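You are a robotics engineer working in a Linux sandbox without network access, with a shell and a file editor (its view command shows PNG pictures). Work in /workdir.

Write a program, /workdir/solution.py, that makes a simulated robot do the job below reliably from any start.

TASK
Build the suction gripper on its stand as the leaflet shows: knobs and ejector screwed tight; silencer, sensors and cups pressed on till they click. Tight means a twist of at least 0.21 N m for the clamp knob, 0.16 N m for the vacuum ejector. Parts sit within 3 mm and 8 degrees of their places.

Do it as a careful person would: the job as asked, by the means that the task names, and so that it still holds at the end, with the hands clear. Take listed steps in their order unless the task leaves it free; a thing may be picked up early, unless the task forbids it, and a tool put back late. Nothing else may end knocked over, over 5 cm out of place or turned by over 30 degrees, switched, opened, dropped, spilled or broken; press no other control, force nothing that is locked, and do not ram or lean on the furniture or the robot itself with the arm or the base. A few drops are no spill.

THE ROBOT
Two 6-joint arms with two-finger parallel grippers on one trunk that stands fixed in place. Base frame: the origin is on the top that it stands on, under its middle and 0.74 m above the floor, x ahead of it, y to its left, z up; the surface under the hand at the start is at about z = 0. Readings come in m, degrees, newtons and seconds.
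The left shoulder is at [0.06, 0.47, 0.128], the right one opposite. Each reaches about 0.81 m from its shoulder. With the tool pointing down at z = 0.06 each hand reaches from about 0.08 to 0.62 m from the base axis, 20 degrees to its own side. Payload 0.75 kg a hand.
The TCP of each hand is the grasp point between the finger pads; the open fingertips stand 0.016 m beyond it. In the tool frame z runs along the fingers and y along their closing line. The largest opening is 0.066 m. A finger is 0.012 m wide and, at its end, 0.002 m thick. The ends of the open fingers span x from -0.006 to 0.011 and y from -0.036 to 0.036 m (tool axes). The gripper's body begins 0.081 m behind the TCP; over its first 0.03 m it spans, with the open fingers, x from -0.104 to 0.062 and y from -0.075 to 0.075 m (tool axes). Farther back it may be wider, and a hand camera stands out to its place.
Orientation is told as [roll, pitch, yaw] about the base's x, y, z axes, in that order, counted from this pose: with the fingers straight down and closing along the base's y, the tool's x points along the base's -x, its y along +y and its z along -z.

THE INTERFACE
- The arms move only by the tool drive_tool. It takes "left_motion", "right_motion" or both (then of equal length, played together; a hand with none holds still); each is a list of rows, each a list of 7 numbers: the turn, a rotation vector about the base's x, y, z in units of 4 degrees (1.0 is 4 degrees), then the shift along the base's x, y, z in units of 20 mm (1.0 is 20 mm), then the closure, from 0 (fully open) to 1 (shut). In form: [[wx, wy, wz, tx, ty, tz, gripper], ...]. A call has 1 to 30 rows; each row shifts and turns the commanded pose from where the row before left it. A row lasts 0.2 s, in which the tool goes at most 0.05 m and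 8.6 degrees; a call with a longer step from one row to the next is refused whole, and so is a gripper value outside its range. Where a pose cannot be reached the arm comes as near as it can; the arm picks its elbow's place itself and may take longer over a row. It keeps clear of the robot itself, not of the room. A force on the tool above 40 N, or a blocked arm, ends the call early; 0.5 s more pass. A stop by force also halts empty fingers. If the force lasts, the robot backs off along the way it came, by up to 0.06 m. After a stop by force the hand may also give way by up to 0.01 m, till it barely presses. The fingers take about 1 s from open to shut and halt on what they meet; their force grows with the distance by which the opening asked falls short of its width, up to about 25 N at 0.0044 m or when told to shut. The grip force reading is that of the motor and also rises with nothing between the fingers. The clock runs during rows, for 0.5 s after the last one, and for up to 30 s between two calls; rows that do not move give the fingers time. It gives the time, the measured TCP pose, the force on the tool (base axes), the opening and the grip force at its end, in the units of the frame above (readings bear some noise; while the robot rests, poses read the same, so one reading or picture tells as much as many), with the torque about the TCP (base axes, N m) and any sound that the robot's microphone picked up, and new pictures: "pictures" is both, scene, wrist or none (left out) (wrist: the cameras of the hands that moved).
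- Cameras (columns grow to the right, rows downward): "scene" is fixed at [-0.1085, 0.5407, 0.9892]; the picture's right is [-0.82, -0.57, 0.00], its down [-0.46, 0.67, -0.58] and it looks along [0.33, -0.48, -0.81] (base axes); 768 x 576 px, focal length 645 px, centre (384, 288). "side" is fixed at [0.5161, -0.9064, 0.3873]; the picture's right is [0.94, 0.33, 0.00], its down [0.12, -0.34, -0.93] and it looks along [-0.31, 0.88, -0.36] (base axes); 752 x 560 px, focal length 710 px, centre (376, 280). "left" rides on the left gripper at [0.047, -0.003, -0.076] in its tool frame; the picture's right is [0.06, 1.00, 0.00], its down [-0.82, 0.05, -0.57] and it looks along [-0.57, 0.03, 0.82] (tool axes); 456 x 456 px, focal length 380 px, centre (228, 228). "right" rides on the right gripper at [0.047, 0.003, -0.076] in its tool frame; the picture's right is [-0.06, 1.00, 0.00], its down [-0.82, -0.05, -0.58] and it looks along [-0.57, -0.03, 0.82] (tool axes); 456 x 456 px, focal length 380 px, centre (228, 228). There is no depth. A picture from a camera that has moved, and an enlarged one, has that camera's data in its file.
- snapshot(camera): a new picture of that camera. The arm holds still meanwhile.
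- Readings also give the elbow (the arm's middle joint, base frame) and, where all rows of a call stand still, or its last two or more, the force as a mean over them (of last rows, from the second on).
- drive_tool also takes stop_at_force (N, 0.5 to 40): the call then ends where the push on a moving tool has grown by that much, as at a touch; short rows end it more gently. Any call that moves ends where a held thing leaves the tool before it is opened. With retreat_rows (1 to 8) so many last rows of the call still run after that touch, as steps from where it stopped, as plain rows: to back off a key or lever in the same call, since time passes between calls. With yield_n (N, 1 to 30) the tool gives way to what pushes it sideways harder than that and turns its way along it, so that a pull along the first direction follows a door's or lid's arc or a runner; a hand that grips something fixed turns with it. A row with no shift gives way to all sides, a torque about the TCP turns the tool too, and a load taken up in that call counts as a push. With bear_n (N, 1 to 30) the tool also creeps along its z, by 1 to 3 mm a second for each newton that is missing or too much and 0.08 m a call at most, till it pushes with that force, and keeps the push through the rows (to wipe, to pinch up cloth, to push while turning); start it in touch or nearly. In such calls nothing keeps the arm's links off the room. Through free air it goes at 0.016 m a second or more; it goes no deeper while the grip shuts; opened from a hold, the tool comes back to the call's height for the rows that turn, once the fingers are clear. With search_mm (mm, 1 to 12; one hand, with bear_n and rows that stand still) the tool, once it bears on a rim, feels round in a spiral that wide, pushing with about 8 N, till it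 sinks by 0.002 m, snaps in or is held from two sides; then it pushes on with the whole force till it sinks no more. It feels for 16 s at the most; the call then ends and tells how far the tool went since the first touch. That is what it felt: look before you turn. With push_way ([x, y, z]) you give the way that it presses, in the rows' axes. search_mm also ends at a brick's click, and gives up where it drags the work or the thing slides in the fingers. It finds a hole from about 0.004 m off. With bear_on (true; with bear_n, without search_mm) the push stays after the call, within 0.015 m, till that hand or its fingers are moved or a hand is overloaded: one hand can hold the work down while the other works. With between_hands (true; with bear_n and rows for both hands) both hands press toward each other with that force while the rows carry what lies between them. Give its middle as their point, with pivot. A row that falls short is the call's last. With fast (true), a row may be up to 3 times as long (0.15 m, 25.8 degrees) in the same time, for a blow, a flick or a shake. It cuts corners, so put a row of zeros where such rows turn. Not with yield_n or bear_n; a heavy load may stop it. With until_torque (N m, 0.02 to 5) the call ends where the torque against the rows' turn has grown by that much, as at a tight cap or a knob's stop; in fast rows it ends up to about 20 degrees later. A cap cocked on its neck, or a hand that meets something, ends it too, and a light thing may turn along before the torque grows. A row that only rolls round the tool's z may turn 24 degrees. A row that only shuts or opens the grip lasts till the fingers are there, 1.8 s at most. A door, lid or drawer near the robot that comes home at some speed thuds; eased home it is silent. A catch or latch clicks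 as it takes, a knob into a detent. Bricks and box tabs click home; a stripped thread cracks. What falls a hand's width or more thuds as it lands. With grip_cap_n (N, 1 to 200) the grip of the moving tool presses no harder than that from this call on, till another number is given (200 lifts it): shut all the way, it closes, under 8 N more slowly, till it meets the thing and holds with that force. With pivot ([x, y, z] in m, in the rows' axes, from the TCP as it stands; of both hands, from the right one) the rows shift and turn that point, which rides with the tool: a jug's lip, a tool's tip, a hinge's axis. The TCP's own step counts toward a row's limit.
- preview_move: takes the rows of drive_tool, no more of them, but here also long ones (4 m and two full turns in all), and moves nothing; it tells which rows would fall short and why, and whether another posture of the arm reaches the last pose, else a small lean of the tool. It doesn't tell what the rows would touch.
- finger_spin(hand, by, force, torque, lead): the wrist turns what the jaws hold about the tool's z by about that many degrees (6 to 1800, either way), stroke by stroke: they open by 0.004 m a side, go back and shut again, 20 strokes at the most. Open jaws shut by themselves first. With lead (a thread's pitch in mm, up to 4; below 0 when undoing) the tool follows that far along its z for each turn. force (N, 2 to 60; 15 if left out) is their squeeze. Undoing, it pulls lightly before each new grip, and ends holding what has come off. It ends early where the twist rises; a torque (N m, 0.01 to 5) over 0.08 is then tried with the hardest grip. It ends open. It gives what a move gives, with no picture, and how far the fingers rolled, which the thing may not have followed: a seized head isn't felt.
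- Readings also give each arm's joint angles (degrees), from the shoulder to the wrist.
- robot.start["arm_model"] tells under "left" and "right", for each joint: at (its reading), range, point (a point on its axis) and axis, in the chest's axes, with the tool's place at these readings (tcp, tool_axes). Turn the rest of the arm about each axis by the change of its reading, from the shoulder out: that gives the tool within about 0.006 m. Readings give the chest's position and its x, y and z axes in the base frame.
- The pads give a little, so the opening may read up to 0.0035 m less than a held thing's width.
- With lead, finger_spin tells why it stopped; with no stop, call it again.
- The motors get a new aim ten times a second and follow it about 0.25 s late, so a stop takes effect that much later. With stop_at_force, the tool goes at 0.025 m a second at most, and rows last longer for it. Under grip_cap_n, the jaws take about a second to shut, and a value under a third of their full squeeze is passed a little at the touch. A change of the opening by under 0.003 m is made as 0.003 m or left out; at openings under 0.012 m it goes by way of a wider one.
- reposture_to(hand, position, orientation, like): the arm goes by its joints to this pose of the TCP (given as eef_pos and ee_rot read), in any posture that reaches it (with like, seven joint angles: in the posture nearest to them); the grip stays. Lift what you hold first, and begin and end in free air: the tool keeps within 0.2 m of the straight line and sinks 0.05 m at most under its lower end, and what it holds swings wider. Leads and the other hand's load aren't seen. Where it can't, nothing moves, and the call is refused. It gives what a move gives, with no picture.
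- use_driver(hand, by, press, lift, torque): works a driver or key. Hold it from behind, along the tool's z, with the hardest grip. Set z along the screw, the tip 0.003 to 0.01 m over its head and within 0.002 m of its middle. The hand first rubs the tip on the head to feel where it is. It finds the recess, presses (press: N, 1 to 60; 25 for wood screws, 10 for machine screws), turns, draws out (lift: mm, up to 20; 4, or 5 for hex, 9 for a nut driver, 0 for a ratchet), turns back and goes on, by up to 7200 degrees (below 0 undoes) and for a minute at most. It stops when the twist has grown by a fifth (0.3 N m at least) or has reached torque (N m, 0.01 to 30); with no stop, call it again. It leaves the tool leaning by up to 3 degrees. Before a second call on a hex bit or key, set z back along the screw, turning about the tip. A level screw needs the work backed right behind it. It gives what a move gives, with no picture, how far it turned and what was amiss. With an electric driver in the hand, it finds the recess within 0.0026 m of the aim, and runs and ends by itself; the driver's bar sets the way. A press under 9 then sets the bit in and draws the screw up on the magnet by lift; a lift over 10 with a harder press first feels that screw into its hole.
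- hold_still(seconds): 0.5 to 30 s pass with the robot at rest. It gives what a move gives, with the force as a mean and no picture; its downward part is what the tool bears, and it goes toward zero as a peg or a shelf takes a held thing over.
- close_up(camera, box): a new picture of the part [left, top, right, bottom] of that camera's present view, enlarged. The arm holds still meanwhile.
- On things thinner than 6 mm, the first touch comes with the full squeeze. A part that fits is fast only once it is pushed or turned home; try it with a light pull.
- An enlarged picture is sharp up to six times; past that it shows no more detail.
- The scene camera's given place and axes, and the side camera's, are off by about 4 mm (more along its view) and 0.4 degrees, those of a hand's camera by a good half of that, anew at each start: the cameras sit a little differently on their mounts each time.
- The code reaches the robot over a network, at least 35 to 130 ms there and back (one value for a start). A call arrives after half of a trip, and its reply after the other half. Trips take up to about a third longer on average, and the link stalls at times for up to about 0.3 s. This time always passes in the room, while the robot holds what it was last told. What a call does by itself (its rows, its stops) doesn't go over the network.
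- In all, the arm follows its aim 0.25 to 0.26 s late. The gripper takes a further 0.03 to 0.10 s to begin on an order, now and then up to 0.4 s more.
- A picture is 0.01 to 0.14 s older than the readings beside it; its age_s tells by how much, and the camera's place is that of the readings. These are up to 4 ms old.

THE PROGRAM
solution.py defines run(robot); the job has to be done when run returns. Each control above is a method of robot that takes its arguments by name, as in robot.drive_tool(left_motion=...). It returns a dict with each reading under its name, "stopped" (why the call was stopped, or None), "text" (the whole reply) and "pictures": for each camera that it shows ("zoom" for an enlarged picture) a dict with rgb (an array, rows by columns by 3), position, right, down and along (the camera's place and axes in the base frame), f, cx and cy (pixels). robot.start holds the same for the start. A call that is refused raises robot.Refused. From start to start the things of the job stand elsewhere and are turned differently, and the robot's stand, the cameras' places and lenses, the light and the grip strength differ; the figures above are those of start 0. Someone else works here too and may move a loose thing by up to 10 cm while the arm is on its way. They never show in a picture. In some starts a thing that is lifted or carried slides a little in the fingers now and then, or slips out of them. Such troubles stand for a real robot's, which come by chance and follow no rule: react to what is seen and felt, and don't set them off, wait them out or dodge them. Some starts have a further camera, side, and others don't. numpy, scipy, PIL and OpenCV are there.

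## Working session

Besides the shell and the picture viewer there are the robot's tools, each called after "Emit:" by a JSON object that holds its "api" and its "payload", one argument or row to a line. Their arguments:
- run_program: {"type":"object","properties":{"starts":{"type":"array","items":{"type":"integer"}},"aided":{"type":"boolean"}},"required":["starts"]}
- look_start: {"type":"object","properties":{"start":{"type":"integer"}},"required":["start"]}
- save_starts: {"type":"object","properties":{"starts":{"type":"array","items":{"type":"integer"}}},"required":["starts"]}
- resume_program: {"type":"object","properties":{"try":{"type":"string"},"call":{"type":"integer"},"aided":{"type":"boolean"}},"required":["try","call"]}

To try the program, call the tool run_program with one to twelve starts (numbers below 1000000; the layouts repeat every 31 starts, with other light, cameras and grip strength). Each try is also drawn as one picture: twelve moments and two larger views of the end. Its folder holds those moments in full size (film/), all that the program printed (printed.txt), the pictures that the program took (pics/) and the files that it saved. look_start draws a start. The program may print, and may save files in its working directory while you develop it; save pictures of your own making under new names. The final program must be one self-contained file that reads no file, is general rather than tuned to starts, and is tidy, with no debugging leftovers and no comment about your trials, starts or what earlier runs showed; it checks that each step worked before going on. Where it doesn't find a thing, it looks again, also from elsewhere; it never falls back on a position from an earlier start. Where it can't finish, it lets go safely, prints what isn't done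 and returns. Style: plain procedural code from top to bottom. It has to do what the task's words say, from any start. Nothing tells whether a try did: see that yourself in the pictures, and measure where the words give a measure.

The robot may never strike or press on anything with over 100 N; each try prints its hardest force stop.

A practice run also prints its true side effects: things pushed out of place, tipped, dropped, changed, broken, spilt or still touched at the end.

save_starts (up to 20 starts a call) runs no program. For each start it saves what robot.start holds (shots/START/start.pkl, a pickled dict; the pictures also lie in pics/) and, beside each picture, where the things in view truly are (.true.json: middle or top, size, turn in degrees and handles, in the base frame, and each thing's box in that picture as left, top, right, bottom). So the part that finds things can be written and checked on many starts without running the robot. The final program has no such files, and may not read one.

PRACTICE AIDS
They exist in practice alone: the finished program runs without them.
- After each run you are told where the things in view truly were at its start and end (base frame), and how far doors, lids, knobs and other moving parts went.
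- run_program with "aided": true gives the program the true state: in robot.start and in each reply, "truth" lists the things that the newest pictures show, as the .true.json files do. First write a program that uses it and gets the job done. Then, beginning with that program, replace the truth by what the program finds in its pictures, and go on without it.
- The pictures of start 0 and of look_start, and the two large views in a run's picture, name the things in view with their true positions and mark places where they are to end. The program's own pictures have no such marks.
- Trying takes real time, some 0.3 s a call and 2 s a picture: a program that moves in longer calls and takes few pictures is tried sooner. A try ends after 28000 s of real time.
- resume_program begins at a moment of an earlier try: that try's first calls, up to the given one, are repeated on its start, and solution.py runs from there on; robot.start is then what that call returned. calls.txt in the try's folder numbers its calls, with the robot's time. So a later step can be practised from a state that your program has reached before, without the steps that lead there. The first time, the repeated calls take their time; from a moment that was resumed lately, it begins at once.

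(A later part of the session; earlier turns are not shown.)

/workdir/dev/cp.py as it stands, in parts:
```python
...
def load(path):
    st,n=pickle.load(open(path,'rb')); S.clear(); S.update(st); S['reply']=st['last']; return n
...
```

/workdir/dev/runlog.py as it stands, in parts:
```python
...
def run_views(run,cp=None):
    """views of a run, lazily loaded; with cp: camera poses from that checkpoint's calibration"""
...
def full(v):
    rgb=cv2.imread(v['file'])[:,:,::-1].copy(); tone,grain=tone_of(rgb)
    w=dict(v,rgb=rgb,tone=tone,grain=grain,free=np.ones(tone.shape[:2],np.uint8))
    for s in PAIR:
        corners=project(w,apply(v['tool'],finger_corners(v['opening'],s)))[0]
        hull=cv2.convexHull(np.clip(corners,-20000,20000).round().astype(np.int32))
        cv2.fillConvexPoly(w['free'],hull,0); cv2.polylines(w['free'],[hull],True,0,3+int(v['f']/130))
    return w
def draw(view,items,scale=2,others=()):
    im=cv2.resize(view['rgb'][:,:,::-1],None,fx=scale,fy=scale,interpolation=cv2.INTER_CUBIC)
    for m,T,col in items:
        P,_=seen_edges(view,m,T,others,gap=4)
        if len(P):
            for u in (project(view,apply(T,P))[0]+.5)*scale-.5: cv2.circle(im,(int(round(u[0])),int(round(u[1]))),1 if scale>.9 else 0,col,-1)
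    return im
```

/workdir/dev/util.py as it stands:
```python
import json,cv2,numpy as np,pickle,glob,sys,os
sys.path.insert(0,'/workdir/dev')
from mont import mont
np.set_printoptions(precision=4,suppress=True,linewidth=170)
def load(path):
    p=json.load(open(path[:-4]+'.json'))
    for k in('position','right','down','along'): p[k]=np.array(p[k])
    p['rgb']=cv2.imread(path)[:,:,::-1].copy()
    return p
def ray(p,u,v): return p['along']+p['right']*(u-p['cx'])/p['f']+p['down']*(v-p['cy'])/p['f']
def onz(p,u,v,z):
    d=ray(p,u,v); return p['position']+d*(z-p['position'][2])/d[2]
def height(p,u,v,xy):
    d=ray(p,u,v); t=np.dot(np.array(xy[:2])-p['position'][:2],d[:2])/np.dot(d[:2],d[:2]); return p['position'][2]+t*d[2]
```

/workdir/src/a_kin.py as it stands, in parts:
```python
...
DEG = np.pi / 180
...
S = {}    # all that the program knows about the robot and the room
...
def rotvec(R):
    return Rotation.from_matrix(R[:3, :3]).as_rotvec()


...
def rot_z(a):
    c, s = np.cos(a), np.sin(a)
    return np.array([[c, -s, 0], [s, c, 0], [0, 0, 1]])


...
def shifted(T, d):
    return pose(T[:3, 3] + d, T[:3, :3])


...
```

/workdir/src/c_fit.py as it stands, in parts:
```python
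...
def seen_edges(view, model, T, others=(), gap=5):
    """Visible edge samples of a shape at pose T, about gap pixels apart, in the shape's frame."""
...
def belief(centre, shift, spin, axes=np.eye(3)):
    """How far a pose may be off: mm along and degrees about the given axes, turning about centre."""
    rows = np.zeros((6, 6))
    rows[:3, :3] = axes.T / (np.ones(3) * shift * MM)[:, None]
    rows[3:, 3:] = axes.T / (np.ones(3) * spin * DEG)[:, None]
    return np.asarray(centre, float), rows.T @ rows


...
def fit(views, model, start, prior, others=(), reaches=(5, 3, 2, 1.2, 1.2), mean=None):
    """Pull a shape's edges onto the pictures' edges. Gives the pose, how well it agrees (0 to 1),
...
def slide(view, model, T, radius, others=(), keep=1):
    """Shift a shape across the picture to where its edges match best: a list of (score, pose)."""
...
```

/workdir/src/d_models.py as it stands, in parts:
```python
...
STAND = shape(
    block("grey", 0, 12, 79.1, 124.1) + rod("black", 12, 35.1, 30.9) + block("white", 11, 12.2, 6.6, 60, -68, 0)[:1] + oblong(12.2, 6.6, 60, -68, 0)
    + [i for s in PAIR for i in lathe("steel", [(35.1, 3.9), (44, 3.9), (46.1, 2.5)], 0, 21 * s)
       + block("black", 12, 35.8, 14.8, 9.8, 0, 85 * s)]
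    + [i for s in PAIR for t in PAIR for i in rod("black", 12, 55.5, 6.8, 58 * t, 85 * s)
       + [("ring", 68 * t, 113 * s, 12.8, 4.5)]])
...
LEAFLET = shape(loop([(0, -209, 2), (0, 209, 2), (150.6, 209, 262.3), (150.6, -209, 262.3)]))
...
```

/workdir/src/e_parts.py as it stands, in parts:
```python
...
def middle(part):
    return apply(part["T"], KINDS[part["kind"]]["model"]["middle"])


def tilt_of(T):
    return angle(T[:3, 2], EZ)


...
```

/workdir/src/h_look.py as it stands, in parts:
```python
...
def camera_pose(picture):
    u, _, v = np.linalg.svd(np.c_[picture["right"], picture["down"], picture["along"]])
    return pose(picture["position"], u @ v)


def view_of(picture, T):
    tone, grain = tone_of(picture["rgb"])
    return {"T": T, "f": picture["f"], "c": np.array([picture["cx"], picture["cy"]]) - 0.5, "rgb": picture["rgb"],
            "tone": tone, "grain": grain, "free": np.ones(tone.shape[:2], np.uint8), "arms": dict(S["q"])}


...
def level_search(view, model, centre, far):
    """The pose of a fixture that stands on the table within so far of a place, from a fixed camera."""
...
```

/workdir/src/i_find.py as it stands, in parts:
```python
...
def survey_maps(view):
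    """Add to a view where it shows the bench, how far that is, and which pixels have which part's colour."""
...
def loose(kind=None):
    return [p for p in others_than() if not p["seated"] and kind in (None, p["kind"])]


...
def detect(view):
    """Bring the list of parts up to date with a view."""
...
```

```bash
cd /workdir; cat src/d_models.py; sed -n 58,78p src/i_find.py; sed -n 1,40p src/a_kin.py
```

```text
# ---------------------------------------------------------------- the fixtures, the parts and the hand (mm)

STAND = shape(
    block("grey", 0, 12, 79.1, 124.1) + rod("black", 12, 35.1, 30.9) + block("white", 11, 12.2, 6.6, 60, -68, 0)[:1] + oblong(12.2, 6.6, 60, -68, 0)
    + [i for s in PAIR for i in lathe("steel", [(35.1, 3.9), (44, 3.9), (46.1, 2.5)], 0, 21 * s)
       + block("black", 12, 35.8, 14.8, 9.8, 0, 85 * s)]
    + [i for s in PAIR for t in PAIR for i in rod("black", 12, 55.5, 6.8, 58 * t, 85 * s)
       + [("ring", 68 * t, 113 * s, 12.8, 4.5)]])
TRAY = shape(
    block("wood", 0, 14, 90, 120) + [("ring", 81 * t, 111 * s, 15, 4.5) for s in PAIR for t in PAIR]
    + [i for y in (-90, -30, 30, 90) for i in rod("steel", 14, 20, 2.7, -65, y) + rod("steel", 14, 22, 4.2, 0, y)]
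    + rod("steel", 14, 19.3, 2.7, 65, 30) + rod("steel", 14, 20.4, 4, 65, 90)
    + [("ring", 65, y, 14, 5.75) for y in (-90, -30)])
LEAFLET = shape(loop([(0, -209, 2), (0, 209, 2), (150.6, 209, 262.3), (150.6, -209, 262.3)]))
LEAFLET_BULK = [(shape(block("white", 0, 302, 6, 211, 5, 0)), pose(R=rot_y(30 * DEG))),
                (shape(block("white", 0, 12, 110, 211, 115, 0) + block("white", 0, 110, 60, 211, 135, 0)), pose())]
TRUNK = shape(rod("robot", 0, 45, 56) + rod("robot", 45, 110, 46) + rod("robot", 110, 800, 30, -8, 0)
              + [i for s in PAIR for i in rod("robot", 0, 12, 104, 60, 470 * s) + rod("robot", 12, 78, 56, 60, 470 * s)
                 + rod("robot", 78, 160, 42, 60, 470 * s) + block("robot", 0, 45, 80, 52, -60, 470 * s)])


def finger_edges(width):
    return shape([line for s in PAIR for y in [s * width / MM / 2] for line in (
        ("line", 9, y, 16, -1.4, y, 16), ("line", 9, y, 16, 17.4, y + 2.24 * s, -12),
        ("line", -1.4, y, 16, -10.4, y + 2.24 * s, -12))])


def finger_corners(width, s):
    corners = np.array([(9, 0, 16), (-1.4, 0, 16), (9, 2, 16), (23, 5, -36), (25, 5, -46), (25, 22, -46),
                        (19, 18, -24), (-27, 5, -40), (-27, 22, -40), (-20, 5, -75), (20, 5, -60), (20, 22, -60)])
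    return (corners * MM + [0, width / 2, 0]) * [1, s, 1]


def finger_cloud():
    """Points round one finger, y counted from its gripping face."""
    points = []
    for back in (0, 3, 6, 10, 14, 19, 25, 31, 37, 43, 49, 55, 61, 68, 78, 90):
        low, high = (-1.4 - 0.45 * back, 9 + 0.28 * back) if back < 60 else (-27, 27) if back < 70 else (-20, 20)
        inner, outer = 0.08 * min(back, 60), min(1.5 + 0.42 * back, 23)
        points += [(x, y, 16 - back) for x in np.linspace(low, high, max(4, int((high - low) / 7) + 2))
                   for y in np.linspace(inner, outer, int((outer - inner) / 6.5) + 2) if x in (low, high) or y in (inner, outer)]
    return np.array(points) * MM


FINGER = finger_cloud()
FINGER_BALLS = np.tile(np.clip(-0.06 * FINGER[:, 2], 0, 1.5 * MM), 2)    # radii that close the gaps between the points
PALM = np.array([(x, y, -92, 12) for x in (-8, 8) for y in range(-66, 67, 12)]
                + [(x, y, -101, 6) for x in (-30, 30) for y in range(-60, 61, 15)]
                + [(52, 0, -84, 14), (38, 0, -93, 8), (-8, 0, -130, 36), (-8, 0, -165, 36), (0, 0, -200, 40)]
                + [(x, y, z, 11) for x, z in ((-101, -112), (-109, -126), (-86, -122), (-72, -133), (-55, -142))
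                   for y in (-15, 0, 15)]) * MM

    if bare.mean() > 0.2 and view["far"][::4, ::4][bare].mean() * w / view["f"] > 0.2:
        S["balance"][camera] = TABLE_TONE / np.median(rgb[::4, ::4][bare], axis=0)
    rgb *= S["balance"].get(camera, np.ones(3, np.float32))
    hue, sat, val = cv2.split(cv2.cvtColor(rgb, cv2.COLOR_RGB2HSV))
    cool = rgb[..., 2] / (rgb[..., 0] + 1e-3)
    view["paints"] = {
        "green": (hue > 110) & (hue < 175) & (sat > 0.35) & (val > 0.08),
        "blue": (hue > 195) & (hue < 230) & (sat > 0.42) & (val > 0.15),
        "red": ((hue < 14) | (hue > 345)) & (sat > 0.45) & (val > 0.12),
        "orange": (hue >= 14) & (hue < 34) & (sat > 0.62) & (val > 0.2),
        "yellow": (hue > 39) & (hue < 64) & (sat > 0.55) & (val > 0.12),
        "brass": (hue > 27) & (hue < 58) & (sat > 0.48),
        "white": (val > 0.52) & (sat < 0.2) & (cool > 0.91) & (cool < 1.06),
        "silver": (rgb.min(2) > 0.53) & (sat < 0.2) & (cool > 1.0) & ((cool < 1.13) | (val > 0.75)),
        "black": (val < 0.36) & ((sat < 0.3) | (val < 0.12)) | (val < 0.46) & (sat < 0.12) & (cool > 0.98)}


def in_the_way(views, model, T, but=()):
    """The shapes that may hide some of a placed shape."""
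    things = fixtures() + [placed_shape(p) for p in S["parts"] if all(p is not b for b in but)]
    centres = np.array([apply(place, other["middle"]) for other, place in things])
import time
import numpy as np
import cv2
from scipy.spatial.transform import Rotation

DEG = np.pi / 180
MM = 0.001
EX, EY, EZ = np.eye(3)
SIDES = ("left", "right")
PAIR = (1, -1)

S = {}    # all that the program knows about the robot and the room


# ---------------------------------------------------------------- poses (4 x 4 matrices, metres)

def unit(v):
    return v / max(np.linalg.norm(v), 1e-12)


def turn(rotvec):
    return cv2.Rodrigues(np.asarray(rotvec, float))[0]


def rotvec(R):
    return Rotation.from_matrix(R[:3, :3]).as_rotvec()


def rot_y(a):
    c, s = np.cos(a), np.sin(a)
    return np.array([[c, 0, s], [0, 1, 0], [-s, 0, c]])


def rot_z(a):
    c, s = np.cos(a), np.sin(a)
    return np.array([[c, -s, 0], [s, c, 0], [0, 0, 1]])


def pose(p=(0, 0, 0), R=None):
    T = np.eye(4)
```

```bash
cd /workdir; cat src/c_fit.py; cat dev/runlog.py; cat dev/ex2.py; cat dev/planall.sh; ls dev
```

```text
# ---------------------------------------------------------------- fitting shapes to pictures

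def project(view, P):
    """Pixels (as array indices) and depths of points."""
    Q = (np.atleast_2d(P) - view["T"][:3, 3]) @ view["T"][:3, :3]
    depth = np.maximum(Q[:, 2], 1e-3)
    return Q[:, :2] / depth[:, None] * view["f"] + view["c"], depth


def sight(view, px):
    """The line of sight through pixels, scaled to unit depth."""
    px = (np.atleast_2d(px) - view["c"]) / view["f"]
    return np.c_[px, np.ones(len(px))] @ view["T"][:3, :3].T


def on_level(view, px, z):
    way = sight(view, px)
    return view["T"][:3, 3] + way * ((z - view["T"][2, 3]) / np.minimum(way[:, 2], -1e-3))[:, None]


def in_sight(view, px, margin=3):
    h, w = view["free"].shape
    ok = (px[:, 0] > margin) & (px[:, 0] < w - 1 - margin) & (px[:, 1] > margin) & (px[:, 1] < h - 1 - margin)
    ok[ok] = view["free"][px[ok, 1].round().astype(int), px[ok, 0].round().astype(int)] > 0
    return ok


def seen_edges(view, model, T, others=(), gap=5):
    """Visible edge samples of a shape at pose T, about gap pixels apart, in the shape's frame."""
    eye = apply(inv(T), view["T"][:3, 3])
    P, along = outline(model, eye, gap * np.linalg.norm(eye) / view["f"])
    keep = in_sight(view, project(view, apply(T, P))[0])
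    P, along = P[keep], along[keep]
    keep = ~hidden(model, eye, P)
    for other, place in others:
        back = inv(place)
        keep[keep] = ~hidden(other, apply(back, view["T"][:3, 3]), apply(back @ T, P[keep]), 0.7 * MM)
    return P[keep], along[keep]


def edge_normals(view, T, P, along):
    px = project(view, apply(T, P))[0]
    way = project(view, apply(T, P + 1e-4 * along))[0] - px
    way /= np.maximum(np.linalg.norm(way, axis=1, keepdims=True), 1e-9)
    return px, np.c_[-way[:, 1], way[:, 0]]


def find_edges(view, px, normal, reach):
    """For each sample the likeliest picture edge along its normal: offset and strength (0 to 1)."""
    half = int(np.ceil(2.2 * reach)) + 2
    s = np.arange(-half, half + 1, dtype=np.float32)
    profile = 0
    for aside in (-1.3, 0, 1.3):
        x = px[:, :1] + aside * normal[:, 1:] + s * normal[:, :1]
        y = px[:, 1:] - aside * normal[:, :1] + s * normal[:, 1:]
        profile = profile + cv2.remap(view["tone"], x.astype(np.float32), y.astype(np.float32), cv2.INTER_LINEAR,
                                      borderMode=cv2.BORDER_REPLICATE)
    slope = np.sqrt((((profile[:, 2:] - profile[:, :-2]) / 6) ** 2).sum(2))
    mid = slope[:, 1:-1]
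    strength = np.clip((mid - view["grain"]) / (mid + 6), 0, 1) * ((mid >= slope[:, :-2]) & (mid > slope[:, 2:]))
    best = np.argmax(strength ** 2 * np.exp(-0.5 * (s[2:-2] / reach) ** 2), axis=1)
    row = np.arange(len(px))
    a, b, c = slope[row, best], slope[row, best + 1], slope[row, best + 2]
    return s[2:-2][best] + np.clip(0.5 * (a - c) / np.minimum(a - 2 * b + c, -1e-6), -0.5, 0.5), strength[row, best]


def belief(centre, shift, spin, axes=np.eye(3)):
    """How far a pose may be off: mm along and degrees about the given axes, turning about centre."""
    rows = np.zeros((6, 6))
    rows[:3, :3] = axes.T / (np.ones(3) * shift * MM)[:, None]
    rows[3:, 3:] = axes.T / (np.ones(3) * spin * DEG)[:, None]
    return np.asarray(centre, float), rows.T @ rows


def nudged(T, centre, x):
    R = turn(x[3:])
    return pose(centre + x[:3] + R @ (T[:3, 3] - centre), R @ T[:3, :3])


def fit(views, model, start, prior, others=(), reaches=(5, 3, 2, 1.2, 1.2), mean=None):
    """Pull a shape's edges onto the pictures' edges. Gives the pose, how well it agrees (0 to 1),
    the number of samples and the information matrix."""
    centre, info = prior
    mean = start if mean is None else mean
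    R = (start @ inv(mean))[:3, :3]
    x = np.r_[start[:3, 3] - centre - R @ (mean[:3, 3] - centre), rotvec(R)]
    T, agree, count, H = start, 0, 0, info
    for reach in reaches:
        found = []
        for view in views:
            P, along = seen_edges(view, model, T, others)
            if len(P) > 3:
                px, normal = edge_normals(view, T, P, along)
                offset, strength = find_edges(view, px, normal, reach)
                found.append((view, P, px + offset[:, None] * normal, normal, strength))
        if not found:
            return T, 0, 0, info
        for _ in range(3):
            H, g, good = info.copy(), -info @ x, []
            for view, P, target, normal, strength in found:
                W = apply(T, P)
                px, depth = project(view, W)
                miss = ((target - px) * normal).sum(1)
                slope = np.c_[normal * view["f"], -((px - view["c"]) * normal).sum(1)] / depth[:, None]
                slope = slope @ view["T"][:3, :3].T
                J = np.c_[slope, np.cross(W - centre - x[:3], slope)]
                weight = strength / (1 + (miss / (0.6 * reach)) ** 2) ** 2 / (0.5 + 0.5 * reach) ** 2
                H += J.T @ (J * weight[:, None])
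                g += J.T @ (weight * miss)
                good.append(np.minimum(2 * strength, 1) * np.exp(-0.5 * (miss / 1.0) ** 2))
            x = x + np.linalg.solve(H, g)
            T = nudged(mean, centre, x)
        good = np.concatenate(good)
        agree, count = good.mean(), len(good)
    return T, agree, count, H


def edge_maps(view):
    """Blurred edge strength in eight directions, at half size."""
    if "maps" not in view:
        small = cv2.pyrDown(view["tone"])
        gx, gy = cv2.Sobel(small, -1, 1, 0, scale=0.125), cv2.Sobel(small, -1, 0, 1, scale=0.125)
        xx, xy, yy = (gx * gx).sum(2), (gx * gy).sum(2), (gy * gy).sum(2)
        size, angle = np.sqrt(xx + yy), 0.5 * np.arctan2(2 * xy, xx - yy)
        size = np.clip((size - view["grain"]) / (size + 8), 0, 1) * (view["free"][::2, ::2] > 0)
        view["maps"] = np.array([cv2.GaussianBlur(size * (np.cos(angle - k * np.pi / 8) ** 8 - 0.2), (0, 0), 0.8)
                                 for k in range(8)], np.float32)
    return view["maps"]


def slide(view, model, T, radius, others=(), keep=1):
    """Shift a shape across the picture to where its edges match best: a list of (score, pose)."""
    P, along = seen_edges(view, model, T, others, gap=8)
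    if len(P) < 8:
        return []
    pick = np.linspace(0, len(P) - 1, min(len(P), 260)).astype(int)
    px, normal = edge_normals(view, T, P[pick], along[pick])
    r = int(radius / 2) + 1
    maps = np.pad(edge_maps(view), ((0, 0), (r, r), (r, r)))
    score = np.zeros((2 * r + 1, 2 * r + 1), np.float32)
    way = np.round(np.arctan2(normal[:, 1], normal[:, 0]) * 8 / np.pi).astype(int) % 8
    for (u, v), k in zip(np.round(px / 2).astype(int), way):
        score += maps[k, v:v + 2 * r + 1, u:u + 2 * r + 1]
    middle = apply(T, P.mean(0))
    at, depth = project(view, middle)
    out = []
    for _ in range(keep):
        v, u = np.unravel_index(score.argmax(), score.shape)
        step = (sight(view, at + [2 * (u - r), 2 * (v - r)]) - sight(view, at))[0] * depth[0]
        out.append((score[v, u] / len(px), shifted(T, step)))
        cv2.circle(score, (int(u), int(v)), 4, -1e3, -1)
    return out


def tone_of(rgb):
    """Brightness and two colour differences, and the grain of their gradients."""
    tone = cv2.transform(rgb.astype(np.float32), np.array([[0.3, 0.5, 0.2], [0.8, -0.8, 0], [0.4, 0.4, -0.8]]))
    tone = cv2.GaussianBlur(tone, (0, 0), 0.6)
    return tone, 0.6 * float(np.median(np.linalg.norm(tone[::3, 2::3] - tone[::3, :-2:3], axis=2))) + 0.3

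from util import *
for _f in sorted(glob.glob('/workdir/src/[a-y]_*.py')): exec(open(_f).read())
def entries(run):
    out=[]
    with open(run+'/log.pkl','rb') as f:
        while True:
            try: out.append(pickle.load(f))
            except Exception: break
    return out
def pic_index(run):
    out=[]
    for j in sorted(glob.glob(run+'/pics/*.json')):
        if j.endswith('.true.json'): continue
        p=json.load(open(j)); out.append((j[:-5]+'.png',np.array(p['position']),p['f'],p['cx'],p['cy']))
    return out
def run_views(run,cp=None):
    """views of a run, lazily loaded; with cp: camera poses from that checkpoint's calibration"""
    idx=pic_index(run); out=[]; used=set()
    st=pickle.load(open(cp,'rb'))[0] if cp else None
    for e in entries(run):
        if e[0]!='view': continue
        _,n,v,op,pos,parts,fx=e
        c=[i for i in idx if abs(i[2]-v['f'])<.01 and abs(i[3]-.5-v['c'][0])<.01 and abs(i[4]-.5-v['c'][1])<.01 and np.linalg.norm(i[1]-pos)<2e-4 and i[0] not in used]
        if not c: continue
        used.add(c[0][0]); v=dict(v,n=n,file=c[0][0],opening=op,parts=parts,fx=fx)
        if st: v['tool']=forward(v['side'],v['q']+st['offsets'][v['side']]); v['T']=v['tool']@st['mount'][v['side']]
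        out.append(v)
    return out
def full(v):
    rgb=cv2.imread(v['file'])[:,:,::-1].copy(); tone,grain=tone_of(rgb)
    w=dict(v,rgb=rgb,tone=tone,grain=grain,free=np.ones(tone.shape[:2],np.uint8))
    for s in PAIR:
        corners=project(w,apply(v['tool'],finger_corners(v['opening'],s)))[0]
        hull=cv2.convexHull(np.clip(corners,-20000,20000).round().astype(np.int32))
        cv2.fillConvexPoly(w['free'],hull,0); cv2.polylines(w['free'],[hull],True,0,3+int(v['f']/130))
    return w
def draw(view,items,scale=2,others=()):
    im=cv2.resize(view['rgb'][:,:,::-1],None,fx=scale,fy=scale,interpolation=cv2.INTER_CUBIC)
    for m,T,col in items:
        P,_=seen_edges(view,m,T,others,gap=4)
        if len(P):
            for u in (project(view,apply(T,P))[0]+.5)*scale-.5: cv2.circle(im,(int(round(u[0])),int(round(u[1]))),1 if scale>.9 else 0,col,-1)
    return im
from runlog import *
import sys
def note(*a): pass
r='/workdir/runs/'+sys.argv[1]; n=int(sys.argv[2]); kind=sys.argv[3]
cps=sorted(glob.glob(r+'/cp_*.pkl'),key=lambda f:int(f.split('_')[-1][:-4]))
cp=[c for c in cps if int(c.split('_')[-1][:-4])<=n][-1]
S.update(pickle.load(open(cp,'rb'))[0])
V=[v for v in run_views(r) if v['n'] in (n,n+1)]
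S['parts']=V[0]['parts']; S['built']={}
for v in V:
    w=full(v)
    if v['f']>500: w=halved(w)
    survey_maps(w)
    for part in loose(kind):
        others=in_the_way([w],KINDS[kind]['model'],part['T'],[part])
        b=identify_anew(w,part,tries=6)
        print(v['n'],middle(part),b and b['merit'],b and fit([w],KINDS[kind]['model'],b['T'],lying_belief(kind,b['T']),others)[1:3],showing(w,kind,part['T'],others),standing_out(w,kind,part['T']))
#!/bin/bash
cd /workdir
(timeout 570 python3 dev/plan1.py $(seq 0 2 30) > tmp/p0.txt 2>&1 &  timeout 570 python3 dev/plan1.py $(seq 1 2 30) > tmp/p1.txt 2>&1; wait)
cat tmp/p0.txt tmp/p1.txt | sort -n | python3 -c "
import sys,re
for l in sys.stdin:
    print(l[:26].split(' clear')[0], [w for w in re.findall(r'[a-z-]+: ?(?:\S+>\S+ )*(?:FAIL[^:]*|(?:END|SPARE)\S+)',l)], 'max cost',max(map(float,re.findall(r'\((\d+\.\d)\)',l)),default=0))
"
an10.py
an11.py
an2.py
an21.py
an22.py
an23.py
an24.py
an25.py
an26.py
an27.py
an28.py
an29.py
an3.py
an30.py
an4.py
an5.py
an6.py
an7.py
an8.py
an9.py
build.sh
cal1.py
cal2.py
cal3.py
cal4.py
cal5.py
cal6.py
col.py
cp.py
det1.py
det2.py
det3.py
det4.py
dims.py
dims2.py
drops.py
e_prev.py
ep.py
ex1.py
ex2.py
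exp1.py
exp2.py
exp3.py
exp4.py
exp5.py
exp6.py
exp7.py
exp8.py
exp9.py
exp_base.py
fake.py
feel1.py
feet.py
fingerfit.py
fingerfit2.py
fixtures.py
ft1.py
full.py
fx1.py
fx2.py
fx3.py
gp1.py
gp2.py
hook.py
kinfit.py
lib.py
mont.py
mp.py
n.sh
names.py
oor.py
p.sh
parts1.py
parts2.py
parts3.py
parts4.py
plan1.py
planall.sh
pv1.py
pv2.py
pv3.py
pv4.py
pv5.py
pv6.py
pv7.py
runlog.py
seat1.py
show.py
sq.py
standfit.py
standfit2.py
stats.py
stiff.py
t1.py
t2.py
t3.py
t4.py
t5.py
t6.py
t7.py
table.py
tr.sh
track.py
txt.py
util.py
```

```bash
cd /workdir; python3 dev/show.py runs/024_start127 0.9 755 758 986 994; sed -n 40,127p src/a_kin.py | grep -n "def \|SHOULDER" ; cat dev/show.py
```

```text
8:def inv(T):
12:def apply(T, P):
16:def shifted(T, d):
20:def wrap(a):
24:def angle(a, b):
28:def alike_poses(A, B, shift, swing):
32:def between(A, B, s):
40:SHOULDER = {"left": np.array([0.06, 0.47, 0.128]), "right": np.array([0.06, -0.47, 0.128])}
46:def arm_points(q):
53:def arm_pose(q):
58:def arm_angles(T):
72:def forward(side, q):
77:def inverse(side, T):
81:def read_pose(reply, side):
86:def read_angles(side, T):
88:    return arm_angles(shifted(T, -SHOULDER[side]))
from runlog import *
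import sys
def overlay(run,n,scale=2):
    out=[]; V=run_views(run)
    for i,v in enumerate(V):
        if v['n'] in n:
            w=full(v); parts=v['parts']
            items=[(STAND,v['fx']['stand'],(0,255,255))]+[(KINDS[p['kind']]['model'],p['T'],(255,0,255)) for p in parts]
            im=draw(w,items,scale); cv2.putText(im,'%d'%v['n'],(4,20),0,.7,(0,255,0),2); out.append(im)
    return out
if __name__=='__main__':
    ims=overlay(sys.argv[1],list(map(int,sys.argv[3:])),float(sys.argv[2])); c=int(1900//ims[0].shape[1])
    c=min(c,len(ims)); ims+=[0*ims[0]]*(-len(ims)%c); cv2.imwrite('tmp/a.png',np.vstack([np.hstack(ims[i:i+c]) for i in range(0,len(ims),c)]))
```

View /workdir/tmp/a.png

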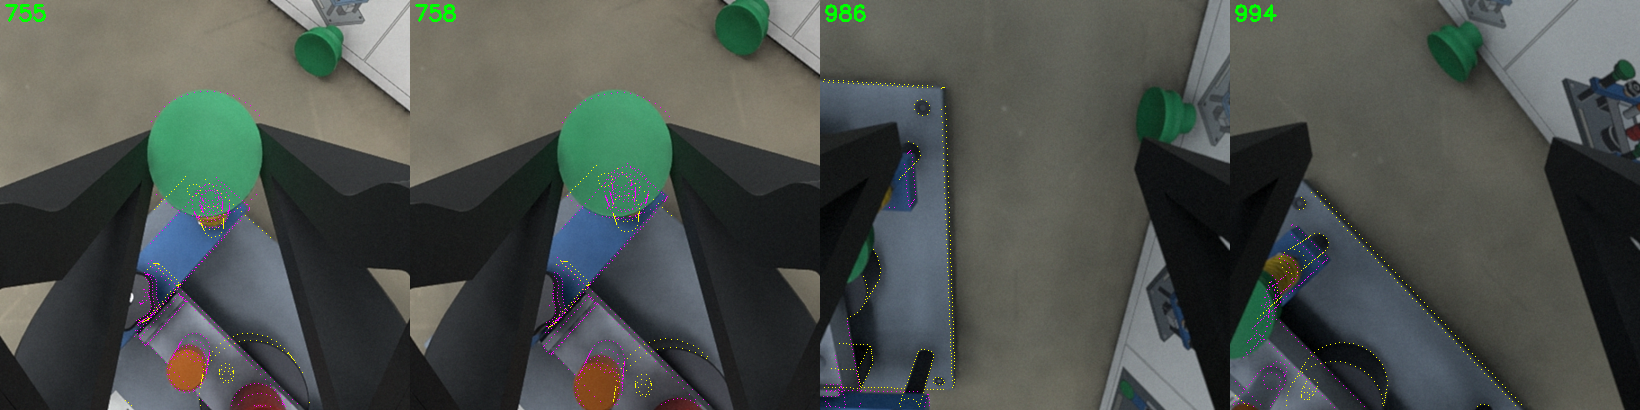

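```bash
cd /workdir/dev; cat > m1.py <<'E'
from runlog import *
import sys
def note(*a): pass
r='/workdir/runs/'+sys.argv[1]; ns=list(map(int,sys.argv[2:]))
cps=sorted(glob.glob(r+'/cp_*.pkl'),key=lambda f:int(f.split('_')[-1][:-4]))
cp=[c for c in cps if int(c.split('_')[-1][:-4])<=ns[0]][-1]
S.update(pickle.load(open(cp,'rb'))[0]); print(S['leaflet'][:3,3],rotvec(S['leaflet'])/DEG)
ims=[]
for v in run_views(r):
    if v['n'] in ns:
        w=full(v); S['parts']=v['parts']; survey_maps(w)
        im=draw(w,[(LEAFLET,S['leaflet'],(0,0,255))],1); im[~w['bench']]//=2; ims.append(im)
        before=len(S['parts']); detect(w); print(v['n'],[(p['kind'],middle(p).round(3),round(p['merit'],2),round(tilt_of(p['T'])/DEG)) for p in loose()])
cv2.imwrite('../tmp/a.png',np.hstack(ims))
E
python3 m1.py 024_start127 755 758 986 994; grep -i leaflet ../shots/3/pics/*scene.true.json | head -3; python3 -c "
import json,glob
for f in glob.glob('/workdir/shots/3/pics/*scene.true.json'):
    d=json.load(open(f)); print([t.get('name') for t in (d if isinstance(d,list) else d['things'])])"
```

```text
[0.5322 0.0391 0.0051] [-0.3433  0.47   -2.1771]
755 [('cup', array([ 0.39 , -0.425,  0.012]), np.float64(0.82), 180), ('cup', array([ 0.232, -0.354,  0.012]), np.float64(0.89), 0), ('cup', array([0.388, 0.145, 0.149]), np.float64(0.97), 0)]
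758 [('cup', array([ 0.39 , -0.425,  0.012]), np.float64(0.82), 180), ('cup', array([ 0.232, -0.354,  0.012]), np.float64(0.89), 0), ('cup', array([0.385, 0.146, 0.124]), np.float64(0.97), 0)]
986 []
994 []
['tool spine', 'cross arm', 'stem spring', 'stem spring', 'cross arm', 'stem spring', 'stem spring', 'clamp knob', 'pan sensor', 'suction cup', 'suction cup', 'clamp knob', 'pan sensor', 'suction cup', 'suction cup', 'vacuum ejector']
```

View /workdir/tmp/a.png

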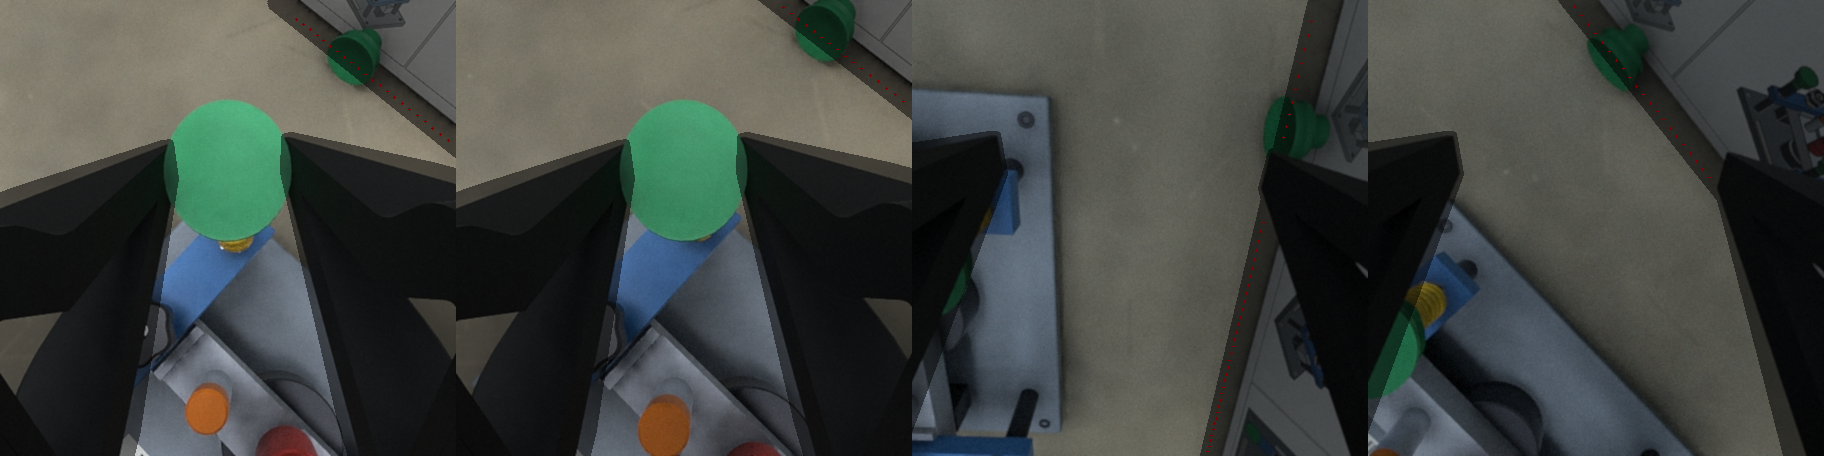

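```bash
cd /workdir/dev; cat > m2.py <<'E'
from runlog import *
import sys
def note(*a): pass
for run in sys.argv[1:]:
    r='/workdir/runs/'+run
    cps=sorted(glob.glob(r+'/cp_*.pkl'),key=lambda f:int(f.split('_')[-1][:-4]))
    S.update(pickle.load(open(cps[0],'rb'))[0])
    f=sorted(glob.glob(r+'/pics/*scene.png'))[-1]; p=json.load(open(f[:-4]+'.json')); p['rgb']=cv2.imread(f)[:,:,::-1].copy()
    v=view_of(p,camera_pose(p))
    T,ag=max(level_search(v,STAND,np.array([.3,0]),.16),key=lambda f:f[1])
    out=[]
    for w in run_views(r):
        if w['n']>70 or w['f']>500: continue
        P,_=seen_edges(dict(w,free=np.ones((456,456),np.uint8)),LEAFLET,S['leaflet'])
        if len(P)<70: continue
        w=full(w)
        g=slide(w,LEAFLET,S['leaflet'],40)
        if not g: continue
        L=g[0][1]; L0=S['leaflet'].copy(); L0[2,3]=0; L0[:3,:3]=rot_z(rotvec(L0)[2])
        best=max((fit([w],LEAFLET,shifted(L0,[d,0,0]),belief(L0[:3,3],(15,15,.3),(.1,.1,2)),reaches=(8,6,4,3,2,1.2),mean=L0) for d in (-.015,-.007,0,.007,.015)),key=lambda f:f[1])
        if best[1]>.5: out.append((best[0][:3,3]-S['leaflet'][:3,3])[:2]*1000)
    print(run,'stand shift',((S['stand']-T)[:3,3]*1000).round(1),'leaflet z',round(S['leaflet'][2,3]*1000,1),'stand-leaflet',((S['leaflet']-S['stand'])[:2,3]*1000).round(),'hand fits',np.round(out,0).tolist()[:5])
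E
python3 m2.py 024_start127 024_start126 024_start129 024_start131 024_start135 024_start139 024_start143 024_start145
```

```text
024_start127 stand shift [13.9 11.1 -0.6] leaflet z 5.1 stand-leaflet [204. -21.] hand fits [[24.0, 0.0], [23.0, 11.0], [24.0, 14.0], [23.0, -3.0]]
024_start126 stand shift [ -3.  -11.4   1. ] leaflet z 1.7 stand-leaflet [175. -10.] hand fits [[12.0, -14.0], [9.0, -10.0], [4.0, 12.0], [5.0, -9.0], [7.0, -5.0]]
024_start129 stand shift [-3.4  3.7 -0.8] leaflet z 4.3 stand-leaflet [219.  92.] hand fits [[15.0, -11.0], [14.0, 7.0], [2.0, 10.0], [3.0, 10.0], [-11.0, -2.0]]
024_start131 stand shift [-7.6  4.9 -2.7] leaflet z 2.6 stand-leaflet [190.  11.] hand fits [[-15.0, 9.0], [-12.0, -6.0], [-17.0, 0.0], [-5.0, 9.0], [-6.0, -5.0]]
024_start135 stand shift [-2.1  2.1 -0.5] leaflet z 4.1 stand-leaflet [219.  32.] hand fits [[5.0, -0.0], [7.0, 16.0], [10.0, 11.0], [8.0, -8.0]]
024_start139 stand shift [-2.3  3.4  0.4] leaflet z 0.0 stand-leaflet [172.  -3.] hand fits [[-8.0, -32.0], [-9.0, -32.0], [-11.0, -1.0]]
024_start143 stand shift [15.   4.8 -1.2] leaflet z 1.6 stand-leaflet [194. -16.] hand fits [[24.0, -4.0], [21.0, 8.0], [13.0, 10.0], [22.0, -4.0], [17.0, 7.0]]
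024_start145 stand shift [13.4 -3.3  0.2] leaflet z 2.7 stand-leaflet [154.  -6.] hand fits [[19.0, -11.0], [27.0, -2.0], [21.0, -5.0], [14.0, 9.0], [23.0, 6.0]]
```

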